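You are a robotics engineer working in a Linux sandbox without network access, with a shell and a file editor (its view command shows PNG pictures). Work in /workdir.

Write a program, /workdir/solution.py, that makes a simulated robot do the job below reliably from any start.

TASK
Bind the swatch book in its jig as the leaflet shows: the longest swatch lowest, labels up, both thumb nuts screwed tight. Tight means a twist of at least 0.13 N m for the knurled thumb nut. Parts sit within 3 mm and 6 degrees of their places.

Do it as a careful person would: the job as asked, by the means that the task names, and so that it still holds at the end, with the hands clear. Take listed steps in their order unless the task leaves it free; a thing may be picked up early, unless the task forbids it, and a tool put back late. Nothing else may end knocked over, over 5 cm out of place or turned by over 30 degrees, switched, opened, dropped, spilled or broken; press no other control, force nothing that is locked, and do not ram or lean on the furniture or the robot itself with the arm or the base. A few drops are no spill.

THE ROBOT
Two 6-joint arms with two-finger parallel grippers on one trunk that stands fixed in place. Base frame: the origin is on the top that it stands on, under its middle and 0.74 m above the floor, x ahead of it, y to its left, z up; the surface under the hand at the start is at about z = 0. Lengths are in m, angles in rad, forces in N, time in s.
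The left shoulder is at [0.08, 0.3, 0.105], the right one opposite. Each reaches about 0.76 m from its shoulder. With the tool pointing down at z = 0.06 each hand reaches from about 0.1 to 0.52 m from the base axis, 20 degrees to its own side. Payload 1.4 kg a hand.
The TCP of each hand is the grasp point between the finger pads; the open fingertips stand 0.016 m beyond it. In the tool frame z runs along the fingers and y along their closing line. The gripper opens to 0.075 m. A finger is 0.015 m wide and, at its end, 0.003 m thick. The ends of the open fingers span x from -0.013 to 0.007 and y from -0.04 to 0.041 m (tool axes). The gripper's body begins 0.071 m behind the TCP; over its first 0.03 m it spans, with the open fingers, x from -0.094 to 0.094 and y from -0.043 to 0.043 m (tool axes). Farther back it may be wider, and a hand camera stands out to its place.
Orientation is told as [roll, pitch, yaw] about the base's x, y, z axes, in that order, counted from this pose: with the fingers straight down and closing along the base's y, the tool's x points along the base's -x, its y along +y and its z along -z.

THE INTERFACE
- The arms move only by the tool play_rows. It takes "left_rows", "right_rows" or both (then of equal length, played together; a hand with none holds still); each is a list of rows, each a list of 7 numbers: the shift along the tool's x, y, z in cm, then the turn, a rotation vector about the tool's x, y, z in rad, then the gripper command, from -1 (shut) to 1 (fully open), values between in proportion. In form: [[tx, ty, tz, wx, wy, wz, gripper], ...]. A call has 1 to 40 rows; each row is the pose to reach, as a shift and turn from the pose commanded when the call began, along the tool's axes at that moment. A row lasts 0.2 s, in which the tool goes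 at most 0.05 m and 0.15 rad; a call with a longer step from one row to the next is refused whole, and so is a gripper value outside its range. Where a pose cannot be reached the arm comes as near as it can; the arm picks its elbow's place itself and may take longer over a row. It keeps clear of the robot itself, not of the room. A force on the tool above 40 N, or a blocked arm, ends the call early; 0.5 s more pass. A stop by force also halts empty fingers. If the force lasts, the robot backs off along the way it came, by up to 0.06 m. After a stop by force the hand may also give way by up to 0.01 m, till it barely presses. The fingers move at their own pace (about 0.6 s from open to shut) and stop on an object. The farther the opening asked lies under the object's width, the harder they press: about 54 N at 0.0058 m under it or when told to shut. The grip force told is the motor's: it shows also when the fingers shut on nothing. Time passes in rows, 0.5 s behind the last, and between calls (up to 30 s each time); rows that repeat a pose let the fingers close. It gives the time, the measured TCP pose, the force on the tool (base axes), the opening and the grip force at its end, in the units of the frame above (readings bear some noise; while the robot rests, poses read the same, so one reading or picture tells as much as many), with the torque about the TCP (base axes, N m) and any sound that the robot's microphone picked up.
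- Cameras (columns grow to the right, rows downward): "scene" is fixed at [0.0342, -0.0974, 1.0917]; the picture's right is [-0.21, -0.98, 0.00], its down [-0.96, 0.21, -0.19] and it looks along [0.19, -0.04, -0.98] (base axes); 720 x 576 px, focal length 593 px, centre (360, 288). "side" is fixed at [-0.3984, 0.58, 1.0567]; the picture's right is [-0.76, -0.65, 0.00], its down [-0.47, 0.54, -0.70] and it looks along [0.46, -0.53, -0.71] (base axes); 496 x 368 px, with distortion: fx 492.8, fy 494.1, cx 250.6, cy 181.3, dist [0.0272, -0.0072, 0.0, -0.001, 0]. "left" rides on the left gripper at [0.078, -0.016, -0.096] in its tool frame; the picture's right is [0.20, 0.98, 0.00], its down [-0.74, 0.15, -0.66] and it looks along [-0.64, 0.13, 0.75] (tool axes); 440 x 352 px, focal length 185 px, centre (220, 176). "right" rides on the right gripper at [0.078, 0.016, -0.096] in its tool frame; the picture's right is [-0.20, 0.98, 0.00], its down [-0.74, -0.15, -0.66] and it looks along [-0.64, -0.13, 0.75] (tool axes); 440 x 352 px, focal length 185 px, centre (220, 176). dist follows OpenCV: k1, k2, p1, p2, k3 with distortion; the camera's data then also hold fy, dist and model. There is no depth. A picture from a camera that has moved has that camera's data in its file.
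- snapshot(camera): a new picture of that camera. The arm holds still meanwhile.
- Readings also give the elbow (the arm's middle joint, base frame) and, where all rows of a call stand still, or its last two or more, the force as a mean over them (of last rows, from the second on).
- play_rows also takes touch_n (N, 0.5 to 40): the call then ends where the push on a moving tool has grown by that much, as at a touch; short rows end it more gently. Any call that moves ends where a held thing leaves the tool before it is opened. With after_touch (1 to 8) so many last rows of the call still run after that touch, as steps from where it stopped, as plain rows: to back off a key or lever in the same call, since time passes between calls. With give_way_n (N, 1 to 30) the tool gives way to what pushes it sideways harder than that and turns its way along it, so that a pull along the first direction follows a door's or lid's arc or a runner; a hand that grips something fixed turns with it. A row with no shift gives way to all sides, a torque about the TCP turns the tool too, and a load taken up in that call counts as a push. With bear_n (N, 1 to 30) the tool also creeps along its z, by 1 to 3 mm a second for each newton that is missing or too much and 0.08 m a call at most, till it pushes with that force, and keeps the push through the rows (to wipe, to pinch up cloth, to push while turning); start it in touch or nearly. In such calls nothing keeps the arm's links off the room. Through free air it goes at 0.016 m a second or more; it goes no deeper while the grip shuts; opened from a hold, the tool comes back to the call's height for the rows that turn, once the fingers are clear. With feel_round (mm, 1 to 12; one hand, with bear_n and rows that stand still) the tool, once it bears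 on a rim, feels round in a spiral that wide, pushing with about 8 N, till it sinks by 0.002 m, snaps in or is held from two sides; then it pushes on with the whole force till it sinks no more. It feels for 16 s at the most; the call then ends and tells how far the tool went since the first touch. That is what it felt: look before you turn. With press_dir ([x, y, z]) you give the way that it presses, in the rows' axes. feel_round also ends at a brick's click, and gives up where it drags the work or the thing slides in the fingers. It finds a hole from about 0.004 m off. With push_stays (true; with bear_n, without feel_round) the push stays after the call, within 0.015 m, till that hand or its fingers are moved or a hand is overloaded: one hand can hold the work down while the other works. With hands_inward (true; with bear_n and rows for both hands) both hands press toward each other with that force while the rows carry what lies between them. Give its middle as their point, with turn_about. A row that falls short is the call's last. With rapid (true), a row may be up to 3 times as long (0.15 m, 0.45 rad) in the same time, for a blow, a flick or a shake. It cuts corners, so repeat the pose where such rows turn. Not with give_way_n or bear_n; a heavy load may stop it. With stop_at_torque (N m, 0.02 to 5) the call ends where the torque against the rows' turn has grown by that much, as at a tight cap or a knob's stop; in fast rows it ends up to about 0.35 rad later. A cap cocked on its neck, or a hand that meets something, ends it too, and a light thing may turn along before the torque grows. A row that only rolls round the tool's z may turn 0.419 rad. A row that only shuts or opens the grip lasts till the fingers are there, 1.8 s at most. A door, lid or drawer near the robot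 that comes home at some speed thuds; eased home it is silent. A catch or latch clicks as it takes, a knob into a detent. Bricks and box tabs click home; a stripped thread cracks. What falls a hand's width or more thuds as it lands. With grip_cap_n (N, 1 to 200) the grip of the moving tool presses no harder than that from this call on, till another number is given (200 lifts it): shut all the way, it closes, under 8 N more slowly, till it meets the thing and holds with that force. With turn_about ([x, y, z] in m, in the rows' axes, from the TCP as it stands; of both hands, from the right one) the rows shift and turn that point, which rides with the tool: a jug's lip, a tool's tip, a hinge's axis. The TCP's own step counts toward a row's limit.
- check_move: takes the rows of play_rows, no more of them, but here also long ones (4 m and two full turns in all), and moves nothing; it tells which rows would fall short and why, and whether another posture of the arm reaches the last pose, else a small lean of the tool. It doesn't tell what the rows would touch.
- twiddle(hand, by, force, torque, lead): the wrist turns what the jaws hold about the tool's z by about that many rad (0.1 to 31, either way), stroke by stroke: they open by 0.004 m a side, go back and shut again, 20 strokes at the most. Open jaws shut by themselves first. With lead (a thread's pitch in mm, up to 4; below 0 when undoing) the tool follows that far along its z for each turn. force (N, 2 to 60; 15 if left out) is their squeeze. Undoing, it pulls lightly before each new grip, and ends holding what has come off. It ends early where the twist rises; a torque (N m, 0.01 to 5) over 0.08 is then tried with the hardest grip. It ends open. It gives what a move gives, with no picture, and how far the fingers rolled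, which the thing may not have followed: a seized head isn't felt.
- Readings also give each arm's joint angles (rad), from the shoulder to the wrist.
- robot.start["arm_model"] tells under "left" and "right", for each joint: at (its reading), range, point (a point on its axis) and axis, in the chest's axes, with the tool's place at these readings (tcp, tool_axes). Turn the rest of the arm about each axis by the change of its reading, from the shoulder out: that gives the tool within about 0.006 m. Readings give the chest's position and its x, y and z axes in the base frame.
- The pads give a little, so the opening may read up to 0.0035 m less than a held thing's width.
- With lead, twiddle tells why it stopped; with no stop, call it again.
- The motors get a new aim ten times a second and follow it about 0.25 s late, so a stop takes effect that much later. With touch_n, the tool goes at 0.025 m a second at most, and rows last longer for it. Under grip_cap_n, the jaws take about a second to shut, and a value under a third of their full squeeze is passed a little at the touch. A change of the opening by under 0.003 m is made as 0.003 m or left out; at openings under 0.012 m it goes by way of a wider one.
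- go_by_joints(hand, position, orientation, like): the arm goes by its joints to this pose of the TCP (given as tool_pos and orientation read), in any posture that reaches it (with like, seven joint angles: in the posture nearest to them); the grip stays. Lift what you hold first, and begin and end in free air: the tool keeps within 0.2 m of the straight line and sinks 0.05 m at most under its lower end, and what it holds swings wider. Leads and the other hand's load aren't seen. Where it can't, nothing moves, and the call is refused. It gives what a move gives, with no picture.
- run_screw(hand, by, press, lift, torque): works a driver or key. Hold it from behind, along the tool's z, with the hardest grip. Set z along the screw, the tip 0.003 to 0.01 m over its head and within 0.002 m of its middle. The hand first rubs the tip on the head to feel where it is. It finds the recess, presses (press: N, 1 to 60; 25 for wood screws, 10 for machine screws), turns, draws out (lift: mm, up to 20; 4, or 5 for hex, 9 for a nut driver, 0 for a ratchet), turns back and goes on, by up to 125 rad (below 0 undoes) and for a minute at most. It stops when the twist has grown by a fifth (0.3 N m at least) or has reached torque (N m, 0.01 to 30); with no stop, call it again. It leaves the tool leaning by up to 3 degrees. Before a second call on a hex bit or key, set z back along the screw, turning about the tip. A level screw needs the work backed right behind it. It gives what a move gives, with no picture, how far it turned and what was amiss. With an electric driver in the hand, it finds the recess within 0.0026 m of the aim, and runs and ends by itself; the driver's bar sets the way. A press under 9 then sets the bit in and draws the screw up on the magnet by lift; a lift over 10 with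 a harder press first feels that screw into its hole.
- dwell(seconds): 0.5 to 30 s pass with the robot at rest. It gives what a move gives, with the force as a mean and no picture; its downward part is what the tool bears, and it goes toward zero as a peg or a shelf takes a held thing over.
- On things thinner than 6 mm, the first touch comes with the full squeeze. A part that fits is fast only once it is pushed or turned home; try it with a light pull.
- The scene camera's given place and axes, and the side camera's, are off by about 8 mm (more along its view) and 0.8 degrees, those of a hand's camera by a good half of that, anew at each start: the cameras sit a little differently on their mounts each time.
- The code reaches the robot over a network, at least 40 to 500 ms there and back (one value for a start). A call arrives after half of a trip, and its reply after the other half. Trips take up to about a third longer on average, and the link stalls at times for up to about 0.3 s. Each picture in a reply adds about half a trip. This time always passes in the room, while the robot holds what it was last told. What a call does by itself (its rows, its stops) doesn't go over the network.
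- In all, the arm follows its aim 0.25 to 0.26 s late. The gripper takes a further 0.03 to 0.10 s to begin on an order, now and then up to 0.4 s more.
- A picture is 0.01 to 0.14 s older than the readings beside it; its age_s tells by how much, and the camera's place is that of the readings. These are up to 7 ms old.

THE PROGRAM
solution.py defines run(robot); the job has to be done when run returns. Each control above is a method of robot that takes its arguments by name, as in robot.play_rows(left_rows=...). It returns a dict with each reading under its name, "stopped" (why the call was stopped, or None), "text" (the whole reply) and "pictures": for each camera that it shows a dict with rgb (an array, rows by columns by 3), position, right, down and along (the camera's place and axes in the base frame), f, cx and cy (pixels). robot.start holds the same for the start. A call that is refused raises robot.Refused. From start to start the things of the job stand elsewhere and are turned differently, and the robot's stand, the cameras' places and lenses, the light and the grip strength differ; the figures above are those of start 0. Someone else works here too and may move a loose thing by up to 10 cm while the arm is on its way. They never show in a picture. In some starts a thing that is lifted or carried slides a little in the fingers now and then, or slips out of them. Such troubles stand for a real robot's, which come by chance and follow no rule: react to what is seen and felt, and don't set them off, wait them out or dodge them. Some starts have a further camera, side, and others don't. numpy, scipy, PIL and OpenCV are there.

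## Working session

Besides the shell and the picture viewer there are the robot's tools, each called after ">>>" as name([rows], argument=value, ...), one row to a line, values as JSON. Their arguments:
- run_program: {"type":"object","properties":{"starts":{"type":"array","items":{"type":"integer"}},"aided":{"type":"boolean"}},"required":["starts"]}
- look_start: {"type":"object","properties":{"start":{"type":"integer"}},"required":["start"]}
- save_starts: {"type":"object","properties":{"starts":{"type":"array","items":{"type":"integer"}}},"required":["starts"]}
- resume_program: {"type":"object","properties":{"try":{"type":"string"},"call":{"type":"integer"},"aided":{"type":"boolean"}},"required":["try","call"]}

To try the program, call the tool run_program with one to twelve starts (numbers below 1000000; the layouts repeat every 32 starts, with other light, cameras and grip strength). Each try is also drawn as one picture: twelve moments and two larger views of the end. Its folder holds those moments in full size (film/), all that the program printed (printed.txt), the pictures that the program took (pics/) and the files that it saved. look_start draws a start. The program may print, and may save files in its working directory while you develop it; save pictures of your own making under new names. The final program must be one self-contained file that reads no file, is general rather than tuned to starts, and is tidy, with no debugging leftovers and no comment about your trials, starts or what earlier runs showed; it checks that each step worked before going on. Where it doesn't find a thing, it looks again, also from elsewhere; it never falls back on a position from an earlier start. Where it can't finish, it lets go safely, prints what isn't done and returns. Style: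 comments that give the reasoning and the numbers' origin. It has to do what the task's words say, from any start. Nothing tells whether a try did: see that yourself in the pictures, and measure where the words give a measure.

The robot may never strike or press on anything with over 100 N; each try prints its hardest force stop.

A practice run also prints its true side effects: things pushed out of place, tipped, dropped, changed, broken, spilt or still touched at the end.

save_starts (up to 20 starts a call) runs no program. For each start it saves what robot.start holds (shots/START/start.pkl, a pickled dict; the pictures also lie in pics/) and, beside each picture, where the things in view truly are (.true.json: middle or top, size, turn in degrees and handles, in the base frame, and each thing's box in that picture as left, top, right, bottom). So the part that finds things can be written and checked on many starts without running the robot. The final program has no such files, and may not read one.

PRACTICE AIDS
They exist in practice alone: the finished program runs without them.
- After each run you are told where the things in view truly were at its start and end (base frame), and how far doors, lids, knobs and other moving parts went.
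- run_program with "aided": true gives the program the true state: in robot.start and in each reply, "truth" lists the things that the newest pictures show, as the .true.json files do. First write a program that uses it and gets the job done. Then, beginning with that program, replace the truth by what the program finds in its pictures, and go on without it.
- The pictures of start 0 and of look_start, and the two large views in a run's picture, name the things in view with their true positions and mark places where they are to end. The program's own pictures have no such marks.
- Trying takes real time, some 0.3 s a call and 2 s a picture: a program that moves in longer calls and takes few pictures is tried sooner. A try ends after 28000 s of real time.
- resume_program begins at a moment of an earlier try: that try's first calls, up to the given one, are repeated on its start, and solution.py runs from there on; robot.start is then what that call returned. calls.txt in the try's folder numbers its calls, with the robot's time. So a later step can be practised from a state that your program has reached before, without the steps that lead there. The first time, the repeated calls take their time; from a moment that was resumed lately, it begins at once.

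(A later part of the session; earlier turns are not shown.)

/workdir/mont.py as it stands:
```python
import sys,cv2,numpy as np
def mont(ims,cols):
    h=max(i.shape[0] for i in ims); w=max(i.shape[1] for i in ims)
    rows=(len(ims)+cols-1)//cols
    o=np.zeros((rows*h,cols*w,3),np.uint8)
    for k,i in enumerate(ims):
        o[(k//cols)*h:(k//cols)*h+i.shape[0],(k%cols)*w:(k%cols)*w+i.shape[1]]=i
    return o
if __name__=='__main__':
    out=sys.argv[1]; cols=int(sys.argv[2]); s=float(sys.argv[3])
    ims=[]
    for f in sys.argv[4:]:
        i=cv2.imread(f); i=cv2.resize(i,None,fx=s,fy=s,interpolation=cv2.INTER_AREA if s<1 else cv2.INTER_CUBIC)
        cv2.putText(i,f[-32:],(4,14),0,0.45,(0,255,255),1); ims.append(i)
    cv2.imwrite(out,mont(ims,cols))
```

```bash
cd /workdir && cat src/eyes.py
```

```text
# ---------------------------------------------------------------------------------------------- what is where
def find_near(view, part, T, S, slack):
    """Fits a part that is believed at T (camera frame, covariance S) but may be off by slack along its own axes."""
    own = np.kron(np.eye(2), T[:3, :3])
    wide = 1.5 * S + own @ np.diag(slack ** 2) @ own.T
    rng = np.random.default_rng(0)
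    draws = rng.multivariate_normal(np.zeros(6), wide, 1500) * np.linspace(0, 1.4, 1500)[:, None] ** 0.5
    poses = np.tile(T, (len(draws), 1, 1))
    poses[:, :3, :3] = Rotation.from_rotvec(draws[:, 3:]).as_matrix() @ T[:3, :3]
    poses[:, :3, 3] += draws[:, :3]
    spread = np.minimum(np.sqrt(np.diag(own.T @ wide @ own)), sigmas(5, 4, 0.07, 0.07))
    scores, poses = climb(view, part, poses[np.argsort(-score(view, part, poses, 5.0))[:6]], spread)
    fits = [Fit(view, part, start, T, wide) for start in (T, poses[0])]
    fit = max(fits, key=lambda fit: fit.agree)
    if fit.agree:
        fit.score = score(view, part, fit.T[None], 2.5)[0]
        note('  find', part.name, 'score', scores[0], fit.score, 'agree', fits[0].agree, fits[1].agree, 'off', own.T @ difference(fit.T, T) * [1, 1, 1, 100, 100, 100])  # dev
    return fit if fit.agree > 0.5 and fit.score > 0.45 else None


class World:
    """Where the parts are: lying about, in a hand or in the book."""

    def __init__(self, belief):
        self.belief = belief
        self.lying, self.bound, self.misses = [], [], []
        # Parts that may lie on others, the uppermost last. The white swatch has no slot on the rests.
        self.strays = [SWATCHES[-1]]

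    def level(self):
        """Height of the book's top over the board's underside."""
        return sum(part.thick for part in self.bound if part not in NUTS)

    def lose(self, part):
        if part in self.lying:
            self.lying.remove(part)
        self.strays = [other for other in self.strays if other is not part] + [part]

    def in_scene(self, name):
        return inv(self.belief['scene']) @ self.belief[name]

    def refine(self, view, part):
        T, S = self.belief.spread(lambda: self.in_scene(part.name), ['scene', part.name])
        fit = Fit(view, part, T, T, S, (2, 1.5, 1.5))
        if fit.agree > 0.4:
            self.belief.learn(lambda: self.in_scene(part.name), ['scene', part.name], fit)

    def find_jig(self, view):
        # The task puts the scene camera's errors at 8 mm, more along its view, and 0.8 degrees.
        self.belief.restart('scene', view.T, sigmas(10, 14, 0.016, 0.016))
        found = search(view, view.T, JIG, 0)
        if not found or found[0][0] < 0.55:
            return False
        T = found[0][1]
        T = flat(*T[:2, 3], 0, (yaw_of(T) + pi / 2) % pi - pi / 2)
        self.belief.restart(JIG.name, T, sigmas(40, 0.2, 0.001, 0.3))
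        self.refine(view, JIG)
        # The leaflet stands behind the jig, and its pose is kept in the jig's frame.
        starts = [self.in_scene(JIG.name) @ flat(x, y, 6, yaw) @ pose(rot_y(-Leaflet.LEAN))
                  for x, y in grid(range(150, 230, 15), range(-60, 61, 20)) for yaw in (-0.08, 0, 0.08)]
        sheet = climb(view, LEAFLET, np.array(starts), np.array([6, 6, 6, 0.03, 0, 0.03]), tries=20)[1][0]
        self.belief.restart(LEAFLET.name, inv(self.in_scene(JIG.name)) @ sheet, np.zeros(6))
        note('jig', found[0][0], self.belief[JIG.name][:3, 3], yaw_of(T), 'leaflet', self.belief[LEAFLET.name][:3, 3])  # dev
        return True

    def find_in_scene(self, view, part, on_others=False):
        """Searches the whole table. What is known is left out, unless the part may have fallen on it."""
        shown = view.hidden.copy()
        view.hide(self.in_scene(JIG.name) @ self.belief[LEAFLET.name], LEAFLET.corners())
        for other in self.lying + self.bound[:1]:
            alike = np.linalg.norm(np.subtract(other.colours[0], part.colours[0])) < 0.35
            if not on_others or (alike and other in self.lying):
                view.hide(self.in_scene(other.name), other.corners(POST_TOP if other is BOARD else None), 1)
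        stray = part in self.strays
        z = 8 if stray else 0 if part is BOARD or part in NUTS else REST_TOP
        found = search(view, self.belief['scene'], part, z)
        # A place where the hand has already looked in vain counts for less.
        found = [(fits - 0.1 * sum(np.linalg.norm(T[:2, 3] - at) < 25 for missed, at in self.misses if missed is part), T)
                 for fits, T in found]
        fits, T = max(found, key=lambda entry: entry[0], default=(0, None))
        note('scene', part.name, fits, T[:3, 3] if fits else '', yaw_of(T) if fits else '')  # dev
        if fits > 0.58:
            yaw = yaw_of(T)
            if not part.two_ended:
                # The header and the strip keep the way round that they had on their rest.
                was = yaw_of(self.belief.mean.get(part.name, self.belief[JIG.name]))
                yaw = was + (yaw - was + pi / 2) % pi - pi / 2
            tilt = 0.001 if part in NUTS else 0.12 if stray else 0.02
            self.belief.restart(part.name, flat(*T[:2, 3], z, yaw), sigmas(40, 8 if stray else 2, tilt, 0.3))
            self.refine(view, part)
            self.lying.append(part)
        view.hidden = shown

    def overlap(self, a, b, room):
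        A, B = self.belief[a.name], self.belief[b.name]
        return b.covers(B, apply(A, at_height(a.rim, 0)), room).any() or a.covers(A, apply(B, at_height(b.rim, 0)), room).any()

    def lies_on(self, part):
        """A stray part that has to go before this one can be lifted or, for the jig, before it can be used."""
        later = self.strays[self.strays.index(part) + 1:] if part in self.strays else self.strays
        return next((other for other in later[::-1] if other in self.lying and self.overlap(other, part, 3)), None)

    def in_the_way(self, part, points):
        """A lying part that these points of the gripper would meet."""
        for other in self.lying:
            if other is not part:
                T = self.belief[other.name]
                heights = apply(inv(T), points)[:, 2]
                if (other.covers(T, points, 2) & (heights < other.thick - 2)).any():
                    return other
                if other is BOARD and (POSTS.covers(T, points, 12) & (heights < POST_TOP + 6)).any():
                    return other
        return None

    def from_hand(self, arm, name):
        return (lambda: inv(arm.camera()) @ self.belief[name]), arm.names + [name]

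    def hide_strays(self, arm, view, part):
        for other in self.strays:
            if other is not part and other in self.lying:
                view.hide(inv(arm.camera()) @ self.belief[other.name], other.corners())

    def see_lying(self, arm, part):
        view = arm.view()
        predict, names = self.from_hand(arm, part.name)
        slack = sigmas(7, 1, 0.001, 0.001) if part in NUTS else sigmas(7, 2, 0.02, 0.08)
        fit = find_near(view, part, *self.belief.spread(predict, names), slack)
        if not fit:
            self.misses.append((part, self.belief[part.name][:2, 3]))
            self.lose(part)
            raise Trouble(f'the {part.name} is not where it was')
        if not self.belief.learn(predict, names, fit):
            note('  moved', self.belief.surprise)  # dev
            self.belief.restart(part.name, arm.camera() @ fit.T, sigmas(20, 8, 0.001 if part in NUTS else 0.1, 0.3))
            self.belief.learn(predict, names, fit)

    def see_held(self, arm, view):
        """Measures how the part sits in the fingers, where it may have slid or swung."""
        def predict():
            return inv(self.belief[arm.mount]) @ self.belief['held']

        part, names = arm.held, [arm.mount, 'held']
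        self.belief.loosen('held', [0.2, 0.05, 0.15, 0.001, 0.005, 0.001])
        slack = np.array([3, 0.5, 2, 0.01, 0.06, 0.01])
        fit = find_near(view, part, *self.belief.spread(predict, names), slack)
        fit = fit or find_near(view, part, *self.belief.spread(predict, names), 4 * slack)
        if fit and not self.belief.learn(predict, names, fit, 20):
            note('  slid', self.belief.surprise)  # dev
            self.belief.loosen('held', slack)
            self.belief.learn(predict, names, fit, np.inf)
        view.hide(predict(), part.corners(POST_TOP if part is BOARD else None), 3)
        return fit is not None

    def see_book(self, arm, view):
        """Places the hand against the jig, and the posts in the jig."""
        predict, names = self.from_hand(arm, BOARD.name)
        shown = view.hidden.copy()
        self.hide_strays(arm, view, JIG)
        if self.bound:
            view.hide(predict(), BOARD.corners(self.level()), 2)
        jig = self.from_hand(arm, JIG.name)
        fit = find_near(view, JIG, *self.belief.spread(*jig), sigmas(1, 1, 0.005, 0.005))
        seen = bool(fit) and self.belief.learn(*jig, fit)
        note('  jig', seen, self.belief.surprise)  # dev
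        view.hidden = shown
        if self.bound:
            T, S = self.belief.spread(predict, names)
            fit = Fit(view, POSTS, T, T, S + np.diag(sigmas(0.5, 0.3, 0.002, 0.01) ** 2), (3, 2, 1.5))
            if fit.agree > 0.5:
                self.belief.learn(predict, names, fit)
            if fit.agree: note('  posts', fit.agree, self.belief.surprise, difference(inv(self.belief[JIG.name]) @ self.belief[BOARD.name], BOOK_IN_JIG) * [1, 1, 1, 100, 100, 100])  # dev
        return seen
```

```bash
cd /workdir && cat src/job.py src/dev.py
```

```text
# ---------------------------------------------------------------------------------------------- the job
GRIP_FORCE = 25
PARKED = 2.35


def grasps(part):
    """Poses of the tool in the part's frame, each with a cost: upright and between the holes is best."""
    for turn in np.arange(12) * pi / 6 if part in NUTS else (0, pi):
        for pitch in np.radians((0, -10, 10, -20, 20, -30)):
            R = rot_z(turn) @ rot_y(pitch) @ DOWN
            pad, lowest = R @ [0, 0, 12], (FINGER @ R.T)[:, 2].min()
            for rank, x in enumerate(part.grips):
                yield pose(R, (x - pad[0], -pad[1], -part.reach_below - lowest)), 4 * pitch ** 2 + 0.25 * rank


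def strain(q):
    """A cost that grows as a joint nears the end of its range."""
    return 4 * max(0.25 - margin(q), 0)


def opening_for(part):
    return min(2 * part.half + 15, 75)


class Job:
    def __init__(self, robot):
        self.robot, self.belief = robot, Belief()
        self.arms = [Arm(robot, self.belief, name) for name in ('left', 'right')]
        self.room, self.world = Room(self.belief), World(self.belief)
        self.greys, self.tried = [], []

    # ------------------------------------------------------------------------------------------ getting about
    def shape(self, arm, part=None, in_hand=None):
        """Points on the gripper and on what it holds, in the tool's frame."""
        if part is None and arm.held:
            part, in_hand = arm.held, self.belief['held']
        if part is None:
            return gripper_points(arm.opening)
        return np.vstack([gripper_points(opening_for(part)), apply(in_hand, at_height(part.rim[::4], 0))])

    def reach(self, arm, T):
        q = arm.solve(T)
        if margin(q) < 0.02:
            raise Trouble(f'the {arm.name} arm cannot take up the pose')
        return q

    def travel(self, arm, q):
        """Takes the arm over everything to a place above q; the other arm goes out of the way first."""
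        for other in self.arms:
            if other is not arm:
                self.park(other)
        if arm.parked:
            arm.parked = False
            arm.go(arm.tucked(arm.q[0]), 1.5)
            arm.go(self.tucked_near(arm, q), 1.5)
        shape = self.shape(arm)
        floor = CEILING + min(2.5 * arm.doubt(q), 30)
        start, end = (self.room.lifted(arm, at, shape, floor) for at in (arm.q, q))
        if np.abs(start - arm.q).max() > 0.01:
            arm.go(self.room.lifted(arm, arm.q, shape, self.room.gap(arm, arm.q, shape)[1] + 12), 0.5, True)
            arm.go(start)
        for stop in self.room.route(arm, start, end, shape, floor):
            arm.go(stop, 1.0 if arm.held else 1.4)

    @staticmethod
    def tucked_near(arm, q):
        # Further inwards than 0.6 rad the tucked wrist would come near the camera's pole.
        return arm.tucked(arm.side * max(arm.side * q[0], -0.6))

    def park(self, arm, bearing=PARKED):
        """Swings the arm aside, out of the scene camera's view and the other arm's way."""
        if arm.parked == bearing:
            return
        if arm.parked or JIG.name not in self.belief.mean:
            arm.go(arm.tucked(arm.q[0]), 1.5)
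        else:
            self.travel(arm, self.tucked_near(arm, arm.q))
        arm.parked = True
        arm.go(arm.tucked(arm.side * bearing), 1.5)
        if bearing == PARKED:
            arm.go(arm.polar(arm.side * bearing, 380, 160, -0.2), 1.5)
        arm.parked = bearing

    def overview(self, bearing=PARKED):
        for arm in self.arms:
            self.park(arm, bearing)
        return View(self.robot.snapshot(camera='scene')['pictures']['scene'], self.greys)

    def survey(self, needed):
        """Finds the parts whose places are unknown. The arms hide some of the table, so they shift for more looks."""
        world = self.world
        for bearing in (PARKED, 1.5, 0.3):
            view = self.overview(bearing)
            if JIG.name not in self.belief.mean and not world.find_jig(view):
                continue
            for part in SEARCH_ORDER:
                if part not in world.lying + world.bound:
                    world.find_in_scene(view, part)
            if needed not in world.lying:
                world.lose(needed)
                world.find_in_scene(view, needed, on_others=True)
            if needed in world.lying:
                return
        raise Trouble(f'the {needed.name} is nowhere to be seen')

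    # ------------------------------------------------------------------------------------------ planning
    def book(self):
        return self.belief[BOARD.name] if self.world.bound else self.belief[JIG.name] @ BOOK_IN_JIG

    def places(self, part):
        """Poses in the book's frame at which the part may be brought in, and the height at which it ends."""
        if part is BOARD:
            return [flat(0, 0, FENCE)], 0
        if part in NUTS:
            post = HOLES[sum(other in NUTS for other in self.world.bound)]
            return [flat(*post, POST_TOP, turn) for turn in np.arange(24) * pi / 12], self.world.level()
        return [flat(0, 0, POST_TOP)], self.world.level()

    def binding(self, arm, part, G):
        """The cost of binding the part from the grasp G, and the place to bring it to; None if it can't be done."""
        if part in NUTS and G[2, 2] > -cos(0.08):
            return None
        places, end = self.places(part)
        shape, options = self.shape(arm, part, inv(G)), []
        for place in places:
            qs = [arm.solve(self.book() @ raised(place, dz) @ G, 1) for dz in (0, end - place[2, 3])]
            if all(self.room.allows(arm, q, shape) for q in qs):
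                options.append((max(map(strain, qs)) + (0.3 * abs(qs[0][5]) if part in NUTS else 0), place))
        return min(options, key=lambda option: option[0], default=None)

    def pickings(self, part):
        """The ways to pick the part up, best first: cost, arm, grasp, whether it can go straight on, an obstacle."""
        options = []
        for arm in self.arms:
            fingers = gripper_points(opening_for(part))
            for G, cost in grasps(part):
                T = self.belief[part.name] @ G
                q = arm.solve(T, 1)
                if self.room.allows(arm, q, fingers):
                    obstacle = self.world.in_the_way(part, apply(T, fingers))
                    binding = self.binding(arm, part, G)
                    cost += strain(q) + (cost + binding[0] if binding else 3) + 20 * bool(obstacle)
                    cost += sum(0.5 for before in self.tried if before[:2] == (part, arm) and np.allclose(before[2], G))
                    options.append((cost + 0.1 * bool(arm.parked), arm, G, bool(binding), obstacle))
        return sorted(options, key=lambda option: option[0])

    def free_spot(self, arm, part, G, clearance):
        """A bare place on the table to lay the part down, from which one of the arms can then bind it."""
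        ends = [(2 * cost + binding[0], other, H) for other in self.arms for H, cost in grasps(part)
                if (binding := self.binding(other, part, H))]
        ends = sorted(ends, key=lambda end: end[0])[:24]
        outline = at_height(np.vstack([part.rim[::2, :2], part.face]), 0)
        middles, options = grid(np.arange(60, 520, 20), np.arange(-560, 561, 20)), []
        known = [(other, self.belief[other.name]) for other in self.world.lying + [JIG] if other is not part]
        for yaw in np.arange(24) * pi / 12:
            points = (outline @ rot_z(yaw).T)[None] + at_height(middles, 0)[:, None]
            room = clearance(points).min(1)
            for other, T in known:
                room[other.covers(T, points.reshape(-1, 3), 14).reshape(len(middles), -1).any(1)] = 0
            for middle, free in zip(middles[room > 12], room[room > 12]):
                T = flat(*middle, 0, yaw)
                q = arm.solve(T @ G, 0)
                if margin(q) > 0.08:
                    cost = strain(q) + 8 / free + np.linalg.norm(middle - self.book()[:2, 3]) / 600
                    onward = [(end + strain(r), other, r) for end, other, H in ends if margin(r := other.solve(T @ H, 0)) > 0.08]
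                    options += [(cost + end, T, q, other, r) for end, other, r in onward]
        for _, T, q, other, r in sorted(options, key=lambda option: option[0])[:3000]:
            if self.room.allows(arm, q, self.shape(arm, part, inv(G))) and self.room.allows(other, r, gripper_points(75), 0.08):
                return T
        return None

    # ------------------------------------------------------------------------------------------ fine moves
    def approach(self, arm, goal, frame, guides, gaps, look, tolerance):
        """Brings a frame that rides with the tool to gaps[-1] above its goal, so that the shoulder alone lands it there.

        The big joints stick and then jump by millimetres. So the wrist takes out the last error, and the landing
        is left to one joint while friction holds the other five."""
        def miss(q):
            lean = np.where(SHOULDER, 1, arm.lean)
            for _ in range(3):
                off = apply(inv(goal()) @ arm.tool(q, lean) @ frame(), guides) - guides
                q = arm.sunk(q, off[:, 2].mean())
            return off[:, :2].ravel()

        def step_to(gap):
            arm.go(arm.sunk(self.reach(arm, goal() @ inv(frame())), -gap), 0.6)

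        for gap in gaps:
            step_to(gap)
            look()
        for _ in range(4):
            moved_by = np.abs(miss(arm.q)).max()
            for _ in range(8):
                error = miss(arm.q)
                note('  trim', error, 'h', self.height(arm, goal(), frame()))  # dev
                if np.abs(error).max() < tolerance:
                    break
                slope = np.array([miss(arm.q + 0.01 * way) - error for way in np.eye(6)[3:]]).T / 0.01
                step = np.linalg.solve(slope.T @ slope + 20 * np.eye(3), -slope.T @ error)
                if np.abs(step[:2]).max() > 0.025 or abs(self.height(arm, goal(), frame()) - gaps[-1]) > 0.5 * gaps[-1]:
                    step_to(gaps[-1])
                    continue
                wanted = np.abs(step) * np.abs(slope).max(0) > 0.45 * tolerance
                step += arm.backlash()[3:] * (np.sign(step) - arm.lean[3:])
                arm.go(arm.q + np.r_[0, 0, 0, wanted * np.sign(step) * np.maximum(np.abs(step), 0.0012)], 0.3)
            if moved_by < max(tolerance, 0.6):
                break
            look()

    @staticmethod
    def height(arm, goal, frame):
        return (inv(goal) @ arm.tool() @ frame)[2, 3]

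    def sink(self, arm, goal, frame, depth):
        """Lowers the frame by the shoulder to depth under its goal; tells how far it fell short. The arm gives
        about 0.6 N a millimetre, so meeting something on the way is gentle."""
        arm.go(arm.sunk(arm.q, self.height(arm, goal, frame) + depth), 0.3, True)
        return self.height(arm, goal, frame) + depth

    # ------------------------------------------------------------------------------------------ handling
    def pick(self, arm, part, G):
        def goal():
            return self.belief[part.name] @ flat(*(G @ [0, 0, 12, 1])[:2], 0)

        def look():
            self.world.see_lying(arm, part)

        frame = inv(G) @ flat(*(G @ [0, 0, 12, 1])[:2], 0)
        self.tried.append((part, arm, G))
        self.travel(arm, self.reach(arm, self.belief[part.name] @ G))
        arm.open(opening_for(part))
        look()
        guides = np.zeros((1, 3)) if part in NUTS else at_height(HOLES, 0)
        self.approach(arm, goal, lambda: frame, guides, (part.thick + 28, part.thick + 8), look, 1.2)
        short = self.sink(arm, goal(), frame, 0)
        if short > 1:
            short = self.sink(arm, goal(), frame, short)- short
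        note('  down, short', short)  # dev
        arm.shut(GRIP_FORCE)
        note('  shut', arm.opening, arm.reply[arm.name + '_grasp_force'])  # dev
        # The pads give by up to 3.5 mm.
        if not -4 < arm.opening - 2 * part.half < 2:
            arm.open(opening_for(part))
            raise Trouble(f'the fingers missed the {part.name}')
        # The fingers centre the part and turn it parallel to them.
        actual = inv(self.belief[part.name]) @ arm.tool()
        held = inv(pose(G[:3, :3], actual[:3, 3]))
        held[1, 3] = 0
        self.belief.restart('held', held, np.array([1.2, 0.4, 1.0, 0.02, 0.04, 0.001 if part in NUTS else 0.01]))
        arm.held = part
        self.world.lying.remove(part)

    def look_at_held(self, arm):
        view = arm.view()
        if not self.world.see_held(arm, view):
            raise Trouble(f'the {arm.held.name} is not to be seen in the fingers')
        return view

    def let_go(self, arm):
        part, arm.held = arm.held, None
        arm.open(opening_for(part))

    def lay_down(self, arm, spot):
        part = arm.held
        self.travel(arm, self.reach(arm, spot @ inv(self.belief['held'])))
        self.look_at_held(arm)
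        held = self.belief['held']
        q = self.reach(arm, spot @ inv(held))
        gap = 6 + min(2.5 * arm.doubt(q), 15)
        arm.go(arm.sunk(q, -gap), 0.6)
        for depth in np.arange(4 - gap, gap + 8, 4):
            if self.sink(arm, spot, held, depth) > 3.5:
                break
        T = arm.tool() @ held
        note('  laid', T[:3, 3], 'depth', depth)  # dev
        self.let_go(arm)
        self.belief.restart(part.name, flat(*T[:2, 3], 0, yaw_of(T)), sigmas(5, 0.2, 0.002, 0.05))
        self.world.lying.append(part)
        if part in self.world.strays:
            self.world.strays.remove(part)

    def over_book(self, arm, place, gaps, tolerance):
        def look():
            self.world.see_book(arm, self.look_at_held(arm))

        self.approach(arm, lambda: self.book() @ place, lambda: self.belief['held'], arm.held.guides, gaps, look, tolerance)

    def carry_to_book(self, arm, place):
        """The held part hides the posts from above, so they are first measured from further back."""
        T = self.book() @ place @ inv(self.belief['held'])
        back = pose(None, 70 * flat(0, 0, 0, yaw_of(T))[:3, 0]) @ T
        q = arm.solve(back)
        if not self.room.allows(arm, q, self.shape(arm)):
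            q = self.reach(arm, T)
        self.travel(arm, q)
        self.world.see_book(arm, self.look_at_held(arm))

    def lower(self, arm, place, end):
        """Straight down to the height end, in steps short enough for friction not to bend the way."""
        start = self.height(arm, self.book(), self.belief['held'])
        for z in np.linspace(start, end, int(abs(start - end) / 8) + 2)[1:]:
            arm.go(self.reach(arm, self.book() @ raised(place, z - place[2, 3]) @ inv(self.belief['held'])), 0.3, True)
            note('  lower', z, difference(inv(self.book()) @ arm.tool() @ self.belief['held'], raised(place, z - place[2, 3])) * [1, 1, 1, 100, 100, 100])  # dev
        return self.height(arm, self.book(), self.belief['held']) - end

    def tips_below(self):
        return max(-apply(inv(self.belief['held']), FINGER)[:, 2].min(), 0)

    def seat_board(self, arm, place):
        self.carry_to_book(arm, place)
        self.over_book(arm, place, (25, 6), 0.45)
        short = self.sink(arm, self.book() @ place, self.belief['held'], 2)
        note('  board short', short)  # dev
        short = self.lower(arm, place, 0)
        note('  board short', short)  # dev
        self.let_go(arm)
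        self.belief.restart(BOARD.name, self.book(), sigmas(1.5, 1.5, 0.02, 0.01))
        arm.go(arm.sunk(arm.q, -30), 0.6)
        view = arm.view()
        self.world.see_book(arm, view)
        predict, names = self.world.from_hand(arm, BOARD.name)
        fit = find_near(view, BOARD, *self.belief.spread(predict, names), sigmas(2, 2, 0.03, 0.02))
        off = difference(inv(self.book()) @ arm.camera() @ fit.T, np.eye(4)) if fit else np.full(6, 99)
        note('  board off', off * [1, 1, 1, 100, 100, 100])  # dev
        self.belief.restart(BOARD.name, self.book(), sigmas(0.8, 0.1, 0.001, 0.008))
        if fit:
            self.belief.learn(predict, names, fit)
        self.world.bound.append(BOARD)

    def enter(self, arm, place, depth):
        """Gets the held part's holes over the posts' tips. Where it lands on them instead, it tries a little beside."""
        for x, y in ((0, 0), (1.2, 0), (-1.2, 0), (0, 1.1), (0, -1.1), (2.2, 0), (-2.2, 0)):
            self.over_book(arm, flat(x, y, 0) @ place, (5,), 0.35)
            short = self.sink(arm, self.book() @ place, self.belief['held'], depth)
            before = self.belief['held']
            view = self.look_at_held(arm)
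            slid = np.abs(apply(inv(before) @ self.belief['held'], arm.held.guides) - arm.held.guides).max()
            note('  enter', x, y, 'short', short, 'slid', slid, 'F', arm.reply[arm.name + '_ft_force'])  # dev
            if short + slid < 0.55 * depth:
                return
            self.sink(arm, self.book() @ place, self.belief['held'], -6)
        raise Trouble(f'the {arm.held.name} does not go on the posts')

    def thread(self, arm, place):
        part = arm.held
        self.carry_to_book(arm, place)
        self.enter(arm, place, 6)
        level = self.world.level()
        short = self.lower(arm, place, level + self.tips_below() + 1.5)
        self.let_go(arm)
        self.belief.loosen(BOARD.name, sigmas(0.5, 0, 0, 0.004))
        arm.go(arm.sunk(arm.q, -12), 0.5)
        arm.go(arm.sunk(self.reach(arm, self.book() @ place @ inv(self.belief['held'])), -8), 0.6)
        self.world.bound.append(part)
        view = arm.view()
        self.world.see_book(arm, view)
        T, S = self.belief.spread(*self.world.from_hand(arm, BOARD.name))
        fit = find_near(view, part, T @ flat(0, 0, level), S, sigmas(1.5, 2, 0.03, 0.03))
        off = difference(inv(T) @ fit.T, flat(0, 0, level)) if fit else np.full(6, 99)
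        note('  on stack', part.name, 'short', short, 'off', off * [1, 1, 1, 100, 100, 100])  # dev

    def screw(self, arm, place):
        nut = arm.held
        self.carry_to_book(arm, place)
        self.over_book(arm, place, (5,), 0.35)
        short = self.sink(arm, self.book() @ place, self.belief['held'], 4)
        note('  nut short', short)  # dev
        self.look_at_held(arm)
        arm.held = None
        for _ in range(4):
            reply = self.robot.twiddle(hand=arm.name, by=31, force=15, torque=0.2, lead=0.8)
            arm.read(reply)
            note('  twiddle', reply['text'][reply['text'].index('chest axes'):], self.height(arm, self.book(), self.belief['held']))  # dev
            arm.view()  # dev
            if reply['stopped']:
                break
        arm.anchor()
        arm.open(opening_for(nut))
        arm.go(arm.sunk(arm.q, -25), 0.5)
        self.world.bound.append(nut)
        self.world.see_book(arm, arm.view())

    # ------------------------------------------------------------------------------------------ the steps
    def advance(self, part):
        """One pick and place towards binding the part: it goes into the book or nearer, or something goes aside."""
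        world = self.world
        if part not in world.lying:
            self.survey(part)
        wanted = part
        part = world.lies_on(part) or world.lies_on(JIG) or part
        options = self.pickings(part)
        if options and options[0][4]:
            part = options[0][4]
            options = self.pickings(part)
        if not options:
            world.lose(part)
            raise Trouble(f'the {part.name} is out of reach')
        _, arm, G, direct, _ = options[0]
        spot = None
        if part is not wanted or not direct:
            clearance = bare_table(self.overview(), self.belief['scene'])
            for _, arm, G, _, _ in options[:8]:
                if (spot := self.free_spot(arm, part, G, clearance)) is not None:
                    break
            else:
                raise Trouble(f'there is no room to lay down the {part.name}')
        note('PICK', part.name, arm.name, 'cost', options[0][0], 'G', G[0, 3], np.degrees(asin(-G[0, 2])), 'flip', G[0, 0] > 0, 'spot', '' if spot is None else np.r_[spot[:2, 3], yaw_of(spot)], level=0)  # dev
        self.pick(arm, part, G)
        if spot is not None:
            return self.lay_down(arm, spot)
        place = self.binding(arm, part, G)[1]
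        (self.seat_board if part is BOARD else self.screw if part in NUTS else self.thread)(arm, place)

    def recover(self):
        for arm in self.arms:
            if arm.held:
                self.world.lose(arm.held)
                self.let_go(arm)

    def work(self):
        for arm in self.arms:
            arm.anchor()
        for arm in self.arms:
            self.park(arm)
            arm.find_fingers()
        self.survey(BOARD)
        for part in [BOARD] + STACK + NUTS:
            checkpoint(self, part)  # dev
            for _ in range(8):
                try:
                    self.advance(part)
                except Trouble as trouble:
                    note('TROUBLE', trouble, level=0)  # dev
                    self.recover()
                if part in self.world.bound:
                    break
            else:
                return
        for arm in self.arms:
            self.park(arm)


def run(robot):
    Job(robot).work()


# dev hooks
import pickle, time, traceback
NOTES, VIEWS, CALLS, STATES = [], [], [], {}
def fmt(x):
    if isinstance(x, (np.ndarray, list, tuple)): return '[' + ' '.join(fmt(v) for v in np.ravel(x)) + ']'
    if isinstance(x, (float, np.floating)): return f'{x:.2f}' if abs(x) < 2 else f'{x:.1f}'
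    return str(x)
def note(*a, level=1):
    NOTES.append((level, len(CALLS), ' '.join(map(fmt, a))))
def keep_view(view):
    VIEWS.append((len(CALLS), view.trace))
def checkpoint(job, part):
    pass
class Recorder:
    def __init__(s, robot): s.r = robot; s.start = robot.start; s.Refused = robot.Refused
    def __getattr__(s, name):
        def call(**kw):
            try: reply = getattr(s.r, name)(**kw)
            except s.r.Refused as e:
                CALLS.append((name, kw, {'refused': str(e)})); raise
            CALLS.append((name, kw, {k: ({c: {a: b for a, b in p.items() if a != 'rgb'} for c, p in v.items()} if k == 'pictures' else v) for k, v in reply.items()}))
            return reply
        return call
real_run = run
def run(robot):
    try: real_run(Recorder(robot))
    except Exception:
        note('CRASH', traceback.format_exc()[-700:], level=0)
    finally:
        start = {k: v for k, v in robot.start.items() if k != 'pictures'}
        pickle.dump(dict(start=start, calls=CALLS, notes=NOTES, views=[(n, [(t[0].__class__.__name__,) + t[1:] for t in tr]) for n, tr in VIEWS]), open('log.pkl', 'wb'))
        open('notes.txt', 'w').write('\n'.join(f'{l} {n} {t}' for l, n, t in NOTES) + '\n')
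        print('calls', len(CALLS), 'troubles', sum(t.startswith('TROUBLE') for _, _, t in NOTES), [t[-150:] for _, _, t in NOTES if t.startswith('CRASH')])
```

View /workdir/start0/pics/000_scene.png

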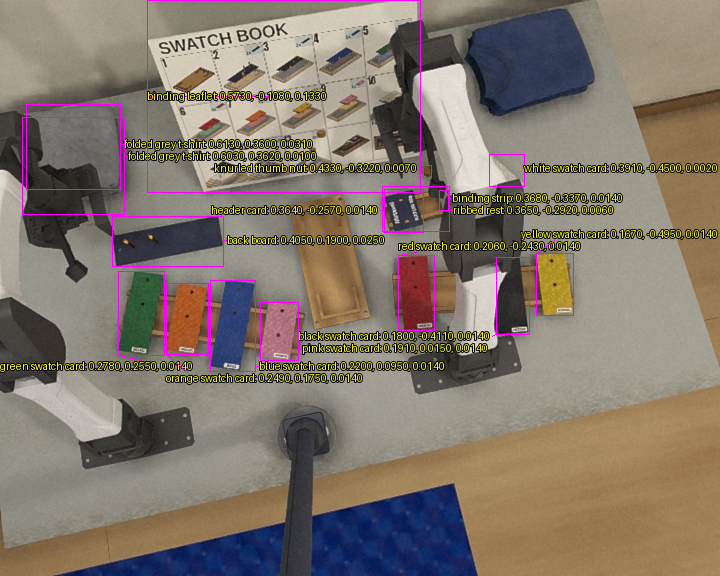

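```bash
cd /workdir && ls runs runs/012_start33 && cat vw.py x_fric.py && grep -v '^2' runs/012_start33/notes.txt | head -120
```

```text
runs:
003_start0
004_start0
005_start0
006_start0
007_start0
008_start0
009_start32
009_start33
009_start34
009_start35
010_start36
010_start37
010_start42
010_start43
010_start46
010_start47
010_start48
010_start50
010_start55
010_start58
010_start59
010_start62
011_start32
012_start33
012_start36
012_start59
013_start33
013_start36
013_start59

runs/012_start33:
calls.txt
film
film.png
log.pkl
notes.txt
pics
printed.txt
solution.py
"""vw.py run call... : hand pictures with the fitted edge points"""
import pickle,sys,cv2,glob,numpy as np
from mont import mont
d=glob.glob(f'runs/{sys.argv[1]}*')[0] if '_' in sys.argv[1] else None
L=pickle.load(open(d+'/log.pkl','rb')); ims=[]
args=[a for a in sys.argv[2:] if a.isdigit()]; z=float(next((a[1:] for a in sys.argv[2:] if a[0]=='z'),1.5)); crop=next((eval(a[1:]) for a in sys.argv[2:] if a[0]=='c'),(0,440,0,290)); cols=int(next((a[1:] for a in sys.argv[2:] if a[0]=='n'),3))
import os
fs=sorted((f for f in glob.glob(d+'/pics/*.png') if not os.path.basename(f).startswith('000')),key=lambda f:int(os.path.basename(f).split('_')[0])); PIC=dict(zip([i+1 for i,c in enumerate(L['calls']) if c[0]=='snapshot'],fs))
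for c in map(int,args):
    f=PIC[c]; im=cv2.imread(f)
    if 'scene' in f: im=cv2.resize(im,(440,352),interpolation=cv2.INTER_AREA)
    im=cv2.resize(im,None,fx=z,fy=z,interpolation=cv2.INTER_CUBIC); last={}
    for n,tr in L['views']:
        if n==c and 'raw' not in sys.argv:
            for t in tr:
                if t[0] not in last or t[2].mean()>=last[t[0]][2].mean(): last[t[0]]=t
    for t in last.values():
        for p,o in zip(t[1],t[2]): cv2.circle(im,(int((p[0]+.5)*z),int((p[1]+.5)*z)),1,(0,255,0) if o else (255,0,255),-1)
    im=im[int(crop[2]*z):int(crop[3]*z),int(crop[0]*z):int(crop[1]*z)].copy(); cv2.putText(im,str(c),(3,14),0,.5,(0,0,255),2); ims.append(im)
cv2.imwrite('v/a.png',mont(ims,min(cols,len(ims))))

def real_run(robot):
    B = Belief(); a = Arm(robot, B, 'right'); a.anchor()
    q0 = inverse(-1, pose(DOWN, (330, -120, 90))); a.go(q0); a.go(q0 - .03); a.go(q0)
    def j():
        r = a.reply['right_joint angles']; return np.array([r[0], r[1], r[3] - pi / 2, r[4], pi / 2 - r[5], r[6]])
    E = np.eye(6)
    for k in (3, 4, 5, 0, 1, 2):
        for name, prof in (('step', [1]), ('cos3', [.25, .75, 1]), ('slow', [.3, .45, .6, .7, .8, .88, .95, 1])):
            out = []
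            for rep in range(5):
                base = j() + a.band.mean(0); end = q0[k] + a.band[1, k] + rep * .0013; back = q0[k] + a.band[0, k] - .03
                base[k] = 0
                a.play([base + E[k] * back] * 3 + [base + E[k] * (back + (end - back) * s) for s in prof] + [base + E[k] * end])
                out.append((end - j()[k]) * 1e3)
            note('joint', k, name, 'lag', np.array(out))
        if k in (3, 4, 5):
            for sg in (1, -1):
                out = []
                for L in range(20, 60, 4):
                    j0 = j(); base = j0 + a.band.mean(0); a.play([base + E[k] * sg * L * 1e-3, base]); out.append((j() - j0)[k] * 1e3)
                note('joint', k, 'pulse 20..56', sg, np.round(out).astype(int))
        a.go(q0)
1 6 fingers left 1.00
1 10 fingers right 1.00
1 11 jig 0.72 [295.8 -47.4 -0.00] -0.01 leaflet [195.9 43.6 13.6]
1 11 scene blue swatch 0.76 [231.7 176.7 12.0] -0.17
1 11 scene green swatch 0.79 [253.8 345.4 12.0] -0.17
1 11 scene red swatch 0.77 [304.5 -156.3 12.0] -0.07
1 11 scene orange swatch 0.75 [231.3 262.3 12.0] -0.17
1 11 scene yellow swatch 0.74 [277.6 -407.7 12.0] -0.06
1 11 scene pink swatch 0.78 [191.0 96.9 12.0] -0.16
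1 11 scene back board 0.82 [350.3 211.4 0.00] 1.48
1 11 scene black swatch 0.77 [311.1 -324.8 12.0] -0.06
1 11 scene white swatch 0.82 [131.6 -85.5 8.0] 1.90
1 11 scene header card 0.82 [430.6 -173.1 12.0] 2.8
1 11 scene binding strip 0.81 [408.5 -249.8 12.0] 2.8
1 11 scene first thumb nut 0.79 [446.0 -414.4 0.00] -0.00
1 11 scene second thumb nut 0.79 [404.7 -426.7 0.00] -0.00
0 11 PICK back board left cost 0.10 G -40.0 -0.00 flip False spot 
1 16   find back board score 0.79 0.78 agree 0.73 0.85 off [3.1 0.38 -2.4 0.53 -2.5 -4.6]
1 18   find back board score 0.79 0.76 agree 0.81 0.81 off [-2.5 -1.53 2.0 -0.13 -0.54 0.28]
1 20   find back board score 0.71 0.65 agree 0.78 0.78 off [-1.07 -0.01 0.42 0.14 -0.10 -0.06]
1 20   trim [0.05 -0.98 0.05 -0.80] h 12.4
1 22   down, short 2.3
1 23   shut 59.2 25.5
1 27   find back board score 0.68 0.65 agree 0.82 0.82 off [-0.23 -0.09 0.21 0.18 -0.19 -0.25]
1 27   jig False 0.12
1 29   find back board score 0.72 0.69 agree 0.81 0.81 off [0.12 -0.05 0.11 0.05 0.28 0.01]
1 29   jig False 0.40
1 31   find back board score 0.68 0.62 agree 0.79 0.79 off [-0.51 -0.01 0.38 0.05 -0.09 0.07]
1 31   find jig score 0.61 0.43 agree 0.12 1.00 off [-0.88 -2.4 2.5 -0.66 -0.57 0.07]
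1 31   jig False 0.33
1 31   trim [1.49 0.23 1.48 0.85] h 8.9
1 32   trim [1.41 0.25 1.40 0.75] h 8.9
1 33   trim [1.09 0.75 1.09 1.02] h 8.3
1 34   trim [-0.19 -0.26 -0.19 -0.01] h 8.4
1 35   find back board score 0.67 0.58 agree 0.70 0.70 off [-0.01 0.02 0.14 0.10 0.12 0.12]
1 35   find jig score 0.58 0.41 agree 1.00 1.00 off [-0.73 -2.2 2.3 -0.61 -0.44 0.15]
1 35   jig False 0.35
1 35   trim [-0.18 -0.30 -0.18 0.04] h 8.4
1 36   board short 7.8
1 37   lower 5.8 [0.11 -1.76 6.0 -1.53 -0.56 -0.07]
1 38   lower 0.00 [0.37 -1.77 11.4 -1.42 -0.65 -0.08]
1 38   board short 11.4
1 41   find jig score 0.71 0.71 agree 0.20 0.48 off [1.32 -1.49 3.5 -0.32 -0.82 0.26]
1 41   jig False 0.35
1 41   find back board score 0.77 0.71 agree 0.23 0.75 off [1.10 -1.34 11.6 -0.09 -0.97 -0.06]
1 41   board off [1.10 -1.34 11.6 -0.09 -0.97 -0.06]
0 41 PICK black swatch right cost 0.10 G 0.00 -0.00 flip False spot 
1 51   find black swatch score 0.78 0.78 agree 0.83 0.83 off [-0.17 -0.49 1.05 -2.3 1.83 -1.90]
1 53   find black swatch score 0.73 0.72 agree 0.93 0.93 off [2.2 1.13 -1.17 -0.42 -0.09 -0.00]
1 55   find black swatch score 0.71 0.68 agree 0.90 0.90 off [0.19 0.10 -0.39 -0.44 0.46 -0.01]
1 55   trim [-1.07 -0.57 -1.07 -0.63] h 12.0
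1 56   down, short 0.04
1 57   shut 53.4 22.4
1 61   find black swatch score 0.68 0.66 agree 0.88 0.88 off [0.72 -0.03 -0.16 -0.63 0.05 -0.50]
1 61   find jig score 0.70 0.69 agree 0.47 0.62 off [-1.61 -1.26 2.6 -0.12 -0.36 0.44]
1 61   jig True 2.3
1 61   posts 0.37 2.3 [-2.5 -0.60 -0.01 0.01 0.00 -0.20]
1 63   find black swatch score 0.72 0.67 agree 0.87 0.87 off [0.13 -0.02 -0.39 -0.07 0.09 0.01]
1 63   find jig score 0.65 0.64 agree 1.00 1.00 off [-0.10 0.62 0.55 0.06 0.06 -0.25]
1 63   jig True 1.38
1 63   trim [-1.97 0.45 -1.97 0.52] h 6.6
1 64   trim [-1.60 0.05 -1.60 0.11] h 6.5
1 65   trim [-1.16 0.10 -1.16 0.16] h 6.5
1 66   trim [-0.84 -0.28 -0.84 -0.23] h 6.4
1 67   trim [-0.83 -0.25 -0.83 -0.21] h 6.4
1 68   trim [1.69 -0.58 1.68 -0.54] h 6.0
1 69   trim [1.02 -0.52 1.02 -0.48] h 5.7
1 70   trim [0.57 0.01 0.57 0.07] h 5.8
1 72   find black swatch score 0.72 0.67 agree 0.71 0.71 off [-0.15 0.05 0.15 -0.16 -0.14 0.09]
1 72   find jig score 0.64 0.59 agree 1.00 1.00 off [0.07 -0.14 0.36 -0.01 0.32 0.00]
1 72   jig True 1.26
1 72   trim [-0.36 -0.29 -0.36 -0.22] h 6.4
1 73   trim [1.09 0.86 1.09 0.92] h 6.2
1 74   trim [0.57 0.45 0.57 0.51] h 6.5
1 75   trim [0.04 -0.06 0.04 -0.00] h 6.8
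1 77   find black swatch score 0.71 0.67 agree 0.69 0.69 off [0.80 -0.04 -0.60 -0.06 0.54 -0.05]
1 77   enter 0 0 short -0.97 slid 0.39 F [-2.5 -2.1 -0.20]
1 78   lower 35.5 [1.03 0.52 -3.2 -0.48 -0.05 0.09]
1 79   lower 28.2 [1.22 0.11 -0.69 -0.18 -0.15 -0.18]
1 80   lower 20.9 [1.61 1.13 -0.44 0.59 -0.58 -0.07]
1 81   lower 13.5 [2.5 0.43 -0.56 0.12 -0.93 -0.07]
1 82   lower 6.2 [1.89 1.18 6.3 0.24 -0.75 0.08]
1 86   find jig score 0.75 0.73 agree 1.00 1.00 off [0.86 -0.02 -0.43 -0.10 0.04 -0.33]
1 86   jig True 1.84
1 86   posts 0.26 1.84 [-2.5 -0.61 -0.00 0.01 0.00 -0.16]
1 86   find black swatch score 0.77 0.76 agree 0.25 0.65 off [-1.21 -2.6 13.4 0.94 5.8 -1.87]
1 86   on stack black swatch short 6.3 off [-1.21 -2.6 13.4 0.94 5.8 -1.87]
0 86 PICK blue swatch left cost 0.54 G -2.1 -10.0 flip False spot 
1 96   find blue swatch score 0.80 0.79 agree 0.98 0.98 off [1.39 0.48 -1.79 1.22 0.62 0.71]
1 98   find blue swatch score 0.74 0.73 agree 0.90 0.90 off [-0.60 -0.39 0.04 0.72 -0.11 -0.03]
1 100   find blue swatch score 0.66 0.65 agree 0.99 0.99 off [0.49 -0.28 0.60 -0.19 -0.61 -0.10]
1 100   trim [0.18 -0.37 0.18 -0.06] h 15.6
1 101   down, short 0.07
1 102   shut 53.0 25.6
1 106   find blue swatch score 0.67 0.66 agree 0.63 0.26 off [-1.35 -0.37 0.91 -2.3 0.36 -0.79]
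1 106   find jig score 0.63 0.60 agree 0.24 0.24 off [0.78 -0.18 -0.34 0.09 0.20 0.17]
1 106   jig False 3.5
1 106   posts 0.58 1.37 [-5.0 -0.54 0.00 0.01 0.01 -0.47]
1 108   find blue swatch score 0.68 0.66 agree 0.88 0.26 off [1.03 0.32 -1.20 1.26 -0.15 -0.25]
1 108   find jig score 0.60 0.58 agree 1.00 1.00 off [0.19 -0.04 -0.03 0.02 0.11 0.45]
1 108   jig True 1.00
1 108   trim [-0.84 -4.9 -0.85 -4.7] h 6.7
1 109   trim [0.94 -2.4 0.93 -2.3] h 6.6
1 110   trim [-0.21 0.91 -0.21 0.83] h 6.5
1 111   trim [1.28 -0.98 1.27 -1.05] h 6.4
1 112   trim [1.25 -1.00 1.24 -1.08] h 6.5
1 113   trim [-0.21 0.72 -0.22 0.64] h 5.6
1 114   trim [-0.91 0.78 -0.92 0.69] h 5.1
1 115   trim [0.02 -0.12 0.02 -0.20] h 5.5
1 116   find blue swatch score 0.68 0.66 agree 0.68 0.35 off [0.01 -0.01 -0.10 -0.22 0.59 0.14]
1 116   find jig score 0.65 0.60 agree 0.97 0.97 off [0.21 1.49 -0.43 0.13 0.14 0.18]
1 116   jig True 4.7
1 116   trim [-0.26 -0.91 -0.27 -1.00] h 6.0
1 117   trim [-1.90 2.4 -1.90 2.4] h 6.0
1 118   trim [-0.84 1.16 -0.84 1.10] h 6.7
1 119   trim [1.38 -1.51 1.37 -1.57] h 5.5
1 120   trim [0.73 -0.71 0.72 -0.77] h 5.5
1 121   trim [-0.48 0.79 -0.49 0.73] h 5.5
1 122   trim [0.26 -0.11 0.26 -0.17] h 5.5
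1 123   find blue swatch score 0.68 0.67 agree 0.61 0.26 off [0.01 0.22 -0.38 -1.08 1.31 0.64]
```

```bash
cd /workdir && python vw.py 012_start33 27 35 41 61 72 86 z1.5 n3 && grep -v '^2' runs/012_start36/notes.txt | sed -n 17,90p
```

```text
0 11 PICK back board left cost 0.10 G -40.0 -0.00 flip False spot 
1 16   find back board score 0.82 0.82 agree 0.26 0.74 off [-7.0 -22.3 3.7 -4.2 -2.0 4.7]
1 18   find back board score 0.76 0.73 agree 0.87 0.87 off [1.04 0.39 1.68 -0.60 -0.47 -0.66]
1 20   find back board score 0.75 0.68 agree 0.86 0.86 off [0.80 0.06 0.56 -0.27 -0.15 0.19]
1 20   trim [-1.03 0.45 -1.03 0.53] h 11.8
1 21   down, short 0.80
1 22   shut 59.2 21.5
0 26 TROUBLE the left arm was stopped: stopped in row 15 (left hand): the held thing left the tool; the commanded pose is now the measured one
1 31 scene back board 0.68 [360.3 162.9 8.0] 0.90
0 31 PICK back board left cost 0.34 G -42.1 -10.0 flip False spot 
1 36   find back board score 0.81 0.79 agree 0.78 0.78 off [-1.70 -1.16 2.4 0.31 -2.8 -0.03]
1 38   find back board score 0.75 0.73 agree 0.87 0.87 off [-0.89 -0.41 1.97 0.32 -1.27 -0.46]
1 40   find back board score 0.75 0.71 agree 0.71 0.66 off [-1.04 0.90 1.08 0.18 -0.39 -0.08]
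1 40   trim [1.33 -0.37 1.33 -0.27] h 12.5
1 41   trim [0.88 -0.97 0.88 -0.88] h 12.6
1 42   find back board score 0.76 0.66 agree 0.62 0.65 off [-0.41 -0.44 0.78 -0.74 -0.33 -0.03]
1 42   trim [0.69 -0.67 0.69 -0.58] h 12.3
1 43   down, short -0.73
1 44   shut 59.2 24.4
1 48   find back board score 0.69 0.63 agree 0.63 0.67 off [-0.52 -0.13 0.07 0.17 -0.84 -0.30]
1 48   jig False 0.32
1 50   find back board score 0.70 0.56 agree 0.71 0.71 off [-0.27 -0.03 0.28 -0.09 -0.13 -0.03]
1 50   jig False 0.31
1 52   find back board score 0.71 0.64 agree 0.67 0.67 off [0.45 -0.04 -0.01 0.47 -0.00 -0.04]
1 52   find jig score 0.40 0.23 agree 1.00 1.00 off [0.04 -0.54 1.21 -0.30 0.32 0.51]
1 52   jig False 0.61
1 52   trim [0.03 -0.29 0.03 -0.79] h 5.1
1 53   trim [0.19 -0.81 0.19 -0.67] h 5.3
1 54   trim [0.35 0.14 0.34 0.35] h 5.3
1 55   find back board score 0.66 0.61 agree 0.58 0.58 off [0.72 0.01 -0.23 0.33 0.11 -0.03]
1 55   find jig score 0.41 0.35 agree 1.00 1.00 off [0.07 -1.00 1.86 -0.55 0.27 0.53]
1 55   jig False 0.54
1 55   trim [0.54 0.16 0.53 0.34] h 5.2
1 56   trim [0.59 -0.01 0.59 0.13] h 5.7
1 57   trim [-0.66 0.32 -0.66 0.38] h 5.5
1 58   trim [1.20 -1.31 1.20 -1.25] h 5.9
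1 59   trim [1.02 -1.19 1.01 -1.17] h 5.8
1 60   trim [0.21 -0.32 0.21 -0.34] h 5.7
1 61   board short 1.11
1 62   lower 0.00 [-0.23 -0.27 4.3 0.50 0.19 -0.03]
1 62   board short 4.3
1 65   find jig score 0.71 0.68 agree 0.27 0.45 off [-1.84 -3.2 -3.5 -0.34 1.93 -0.12]
1 65   jig False 0.54
1 65   find back board score 0.81 0.79 agree 0.35 0.71 off [-0.78 -0.35 3.6 9.1 -0.96 -0.15]
1 65   board off [-0.78 -0.35 3.6 9.1 -0.96 -0.15]
0 65 PICK black swatch right cost 0.34 G -2.1 -10.0 flip False spot 
1 75   find black swatch score 0.77 0.76 agree 0.13 0.95 off [3.3 -11.4 -1.76 3.2 6.0 -2.1]
1 77   find black swatch score 0.75 0.73 agree 0.93 0.93 off [1.93 -1.47 -0.26 0.72 0.30 -0.12]
1 79   find black swatch score 0.74 0.69 agree 0.97 0.97 off [0.09 -0.05 0.28 -0.08 -0.16 -0.14]
1 79   trim [2.2 -4.0 2.2 -4.3] h 14.4
1 80   trim [1.78 -0.96 1.78 -1.09] h 14.3
1 81   trim [-0.19 0.17 -0.19 0.07] h 14.3
1 82   find black swatch score 0.75 0.74 agree 0.96 0.93 off [-0.31 -0.15 0.04 -0.04 0.05 -0.04]
1 82   trim [0.04 0.34 0.04 0.26] h 14.3
1 83   down, short -0.27
1 84   shut 53.1 24.9
1 88   find black swatch score 0.66 0.63 agree 0.89 0.89 off [-0.09 -0.14 0.67 -1.24 -0.85 -0.46]
1 88   find jig score 0.65 0.63 agree 0.35 0.58 off [-5.3 4.5 3.1 1.38 -1.16 0.81]
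1 88   jig True 3.6
1 88   posts 0.17 3.6 [-4.8 3.7 -0.02 0.00 0.00 -1.12]
1 90   find black swatch score 0.75 0.73 agree 0.92 0.92 off [-0.02 0.03 -0.04 -0.27 0.06 0.01]
1 90   find jig score 0.62 0.60 agree 1.00 1.00 off [-0.38 0.52 2.9 0.46 0.86 -0.53]
1 90   jig True 7.1
1 90   trim [3.9 -1.93 3.9 -2.2] h 6.2
1 91   trim [4.0 -2.2 4.0 -2.4] h 6.3
1 92   trim [3.3 -2.0 3.3 -2.3] h 6.5
1 93   trim [0.89 -2.6 0.88 -2.7] h 6.8
1 94   trim [0.36 1.14 0.34 1.12] h 7.2
1 95   trim [1.18 -1.80 1.17 -1.94] h 7.0
1 96   trim [0.15 0.25 0.12 0.12] h 7.3
1 97   find black swatch score 0.76 0.74 agree 0.88 0.88 off [-0.03 0.00 -0.01 -0.13 -0.01 0.02]
1 97   find jig score 0.53 0.48 agree 1.00 1.00 off [0.03 0.31 0.05 0.03 0.54 -0.20]
1 97   jig True 1.27
1 97   trim [0.01 0.12 -0.02 0.07] h 7.3
```

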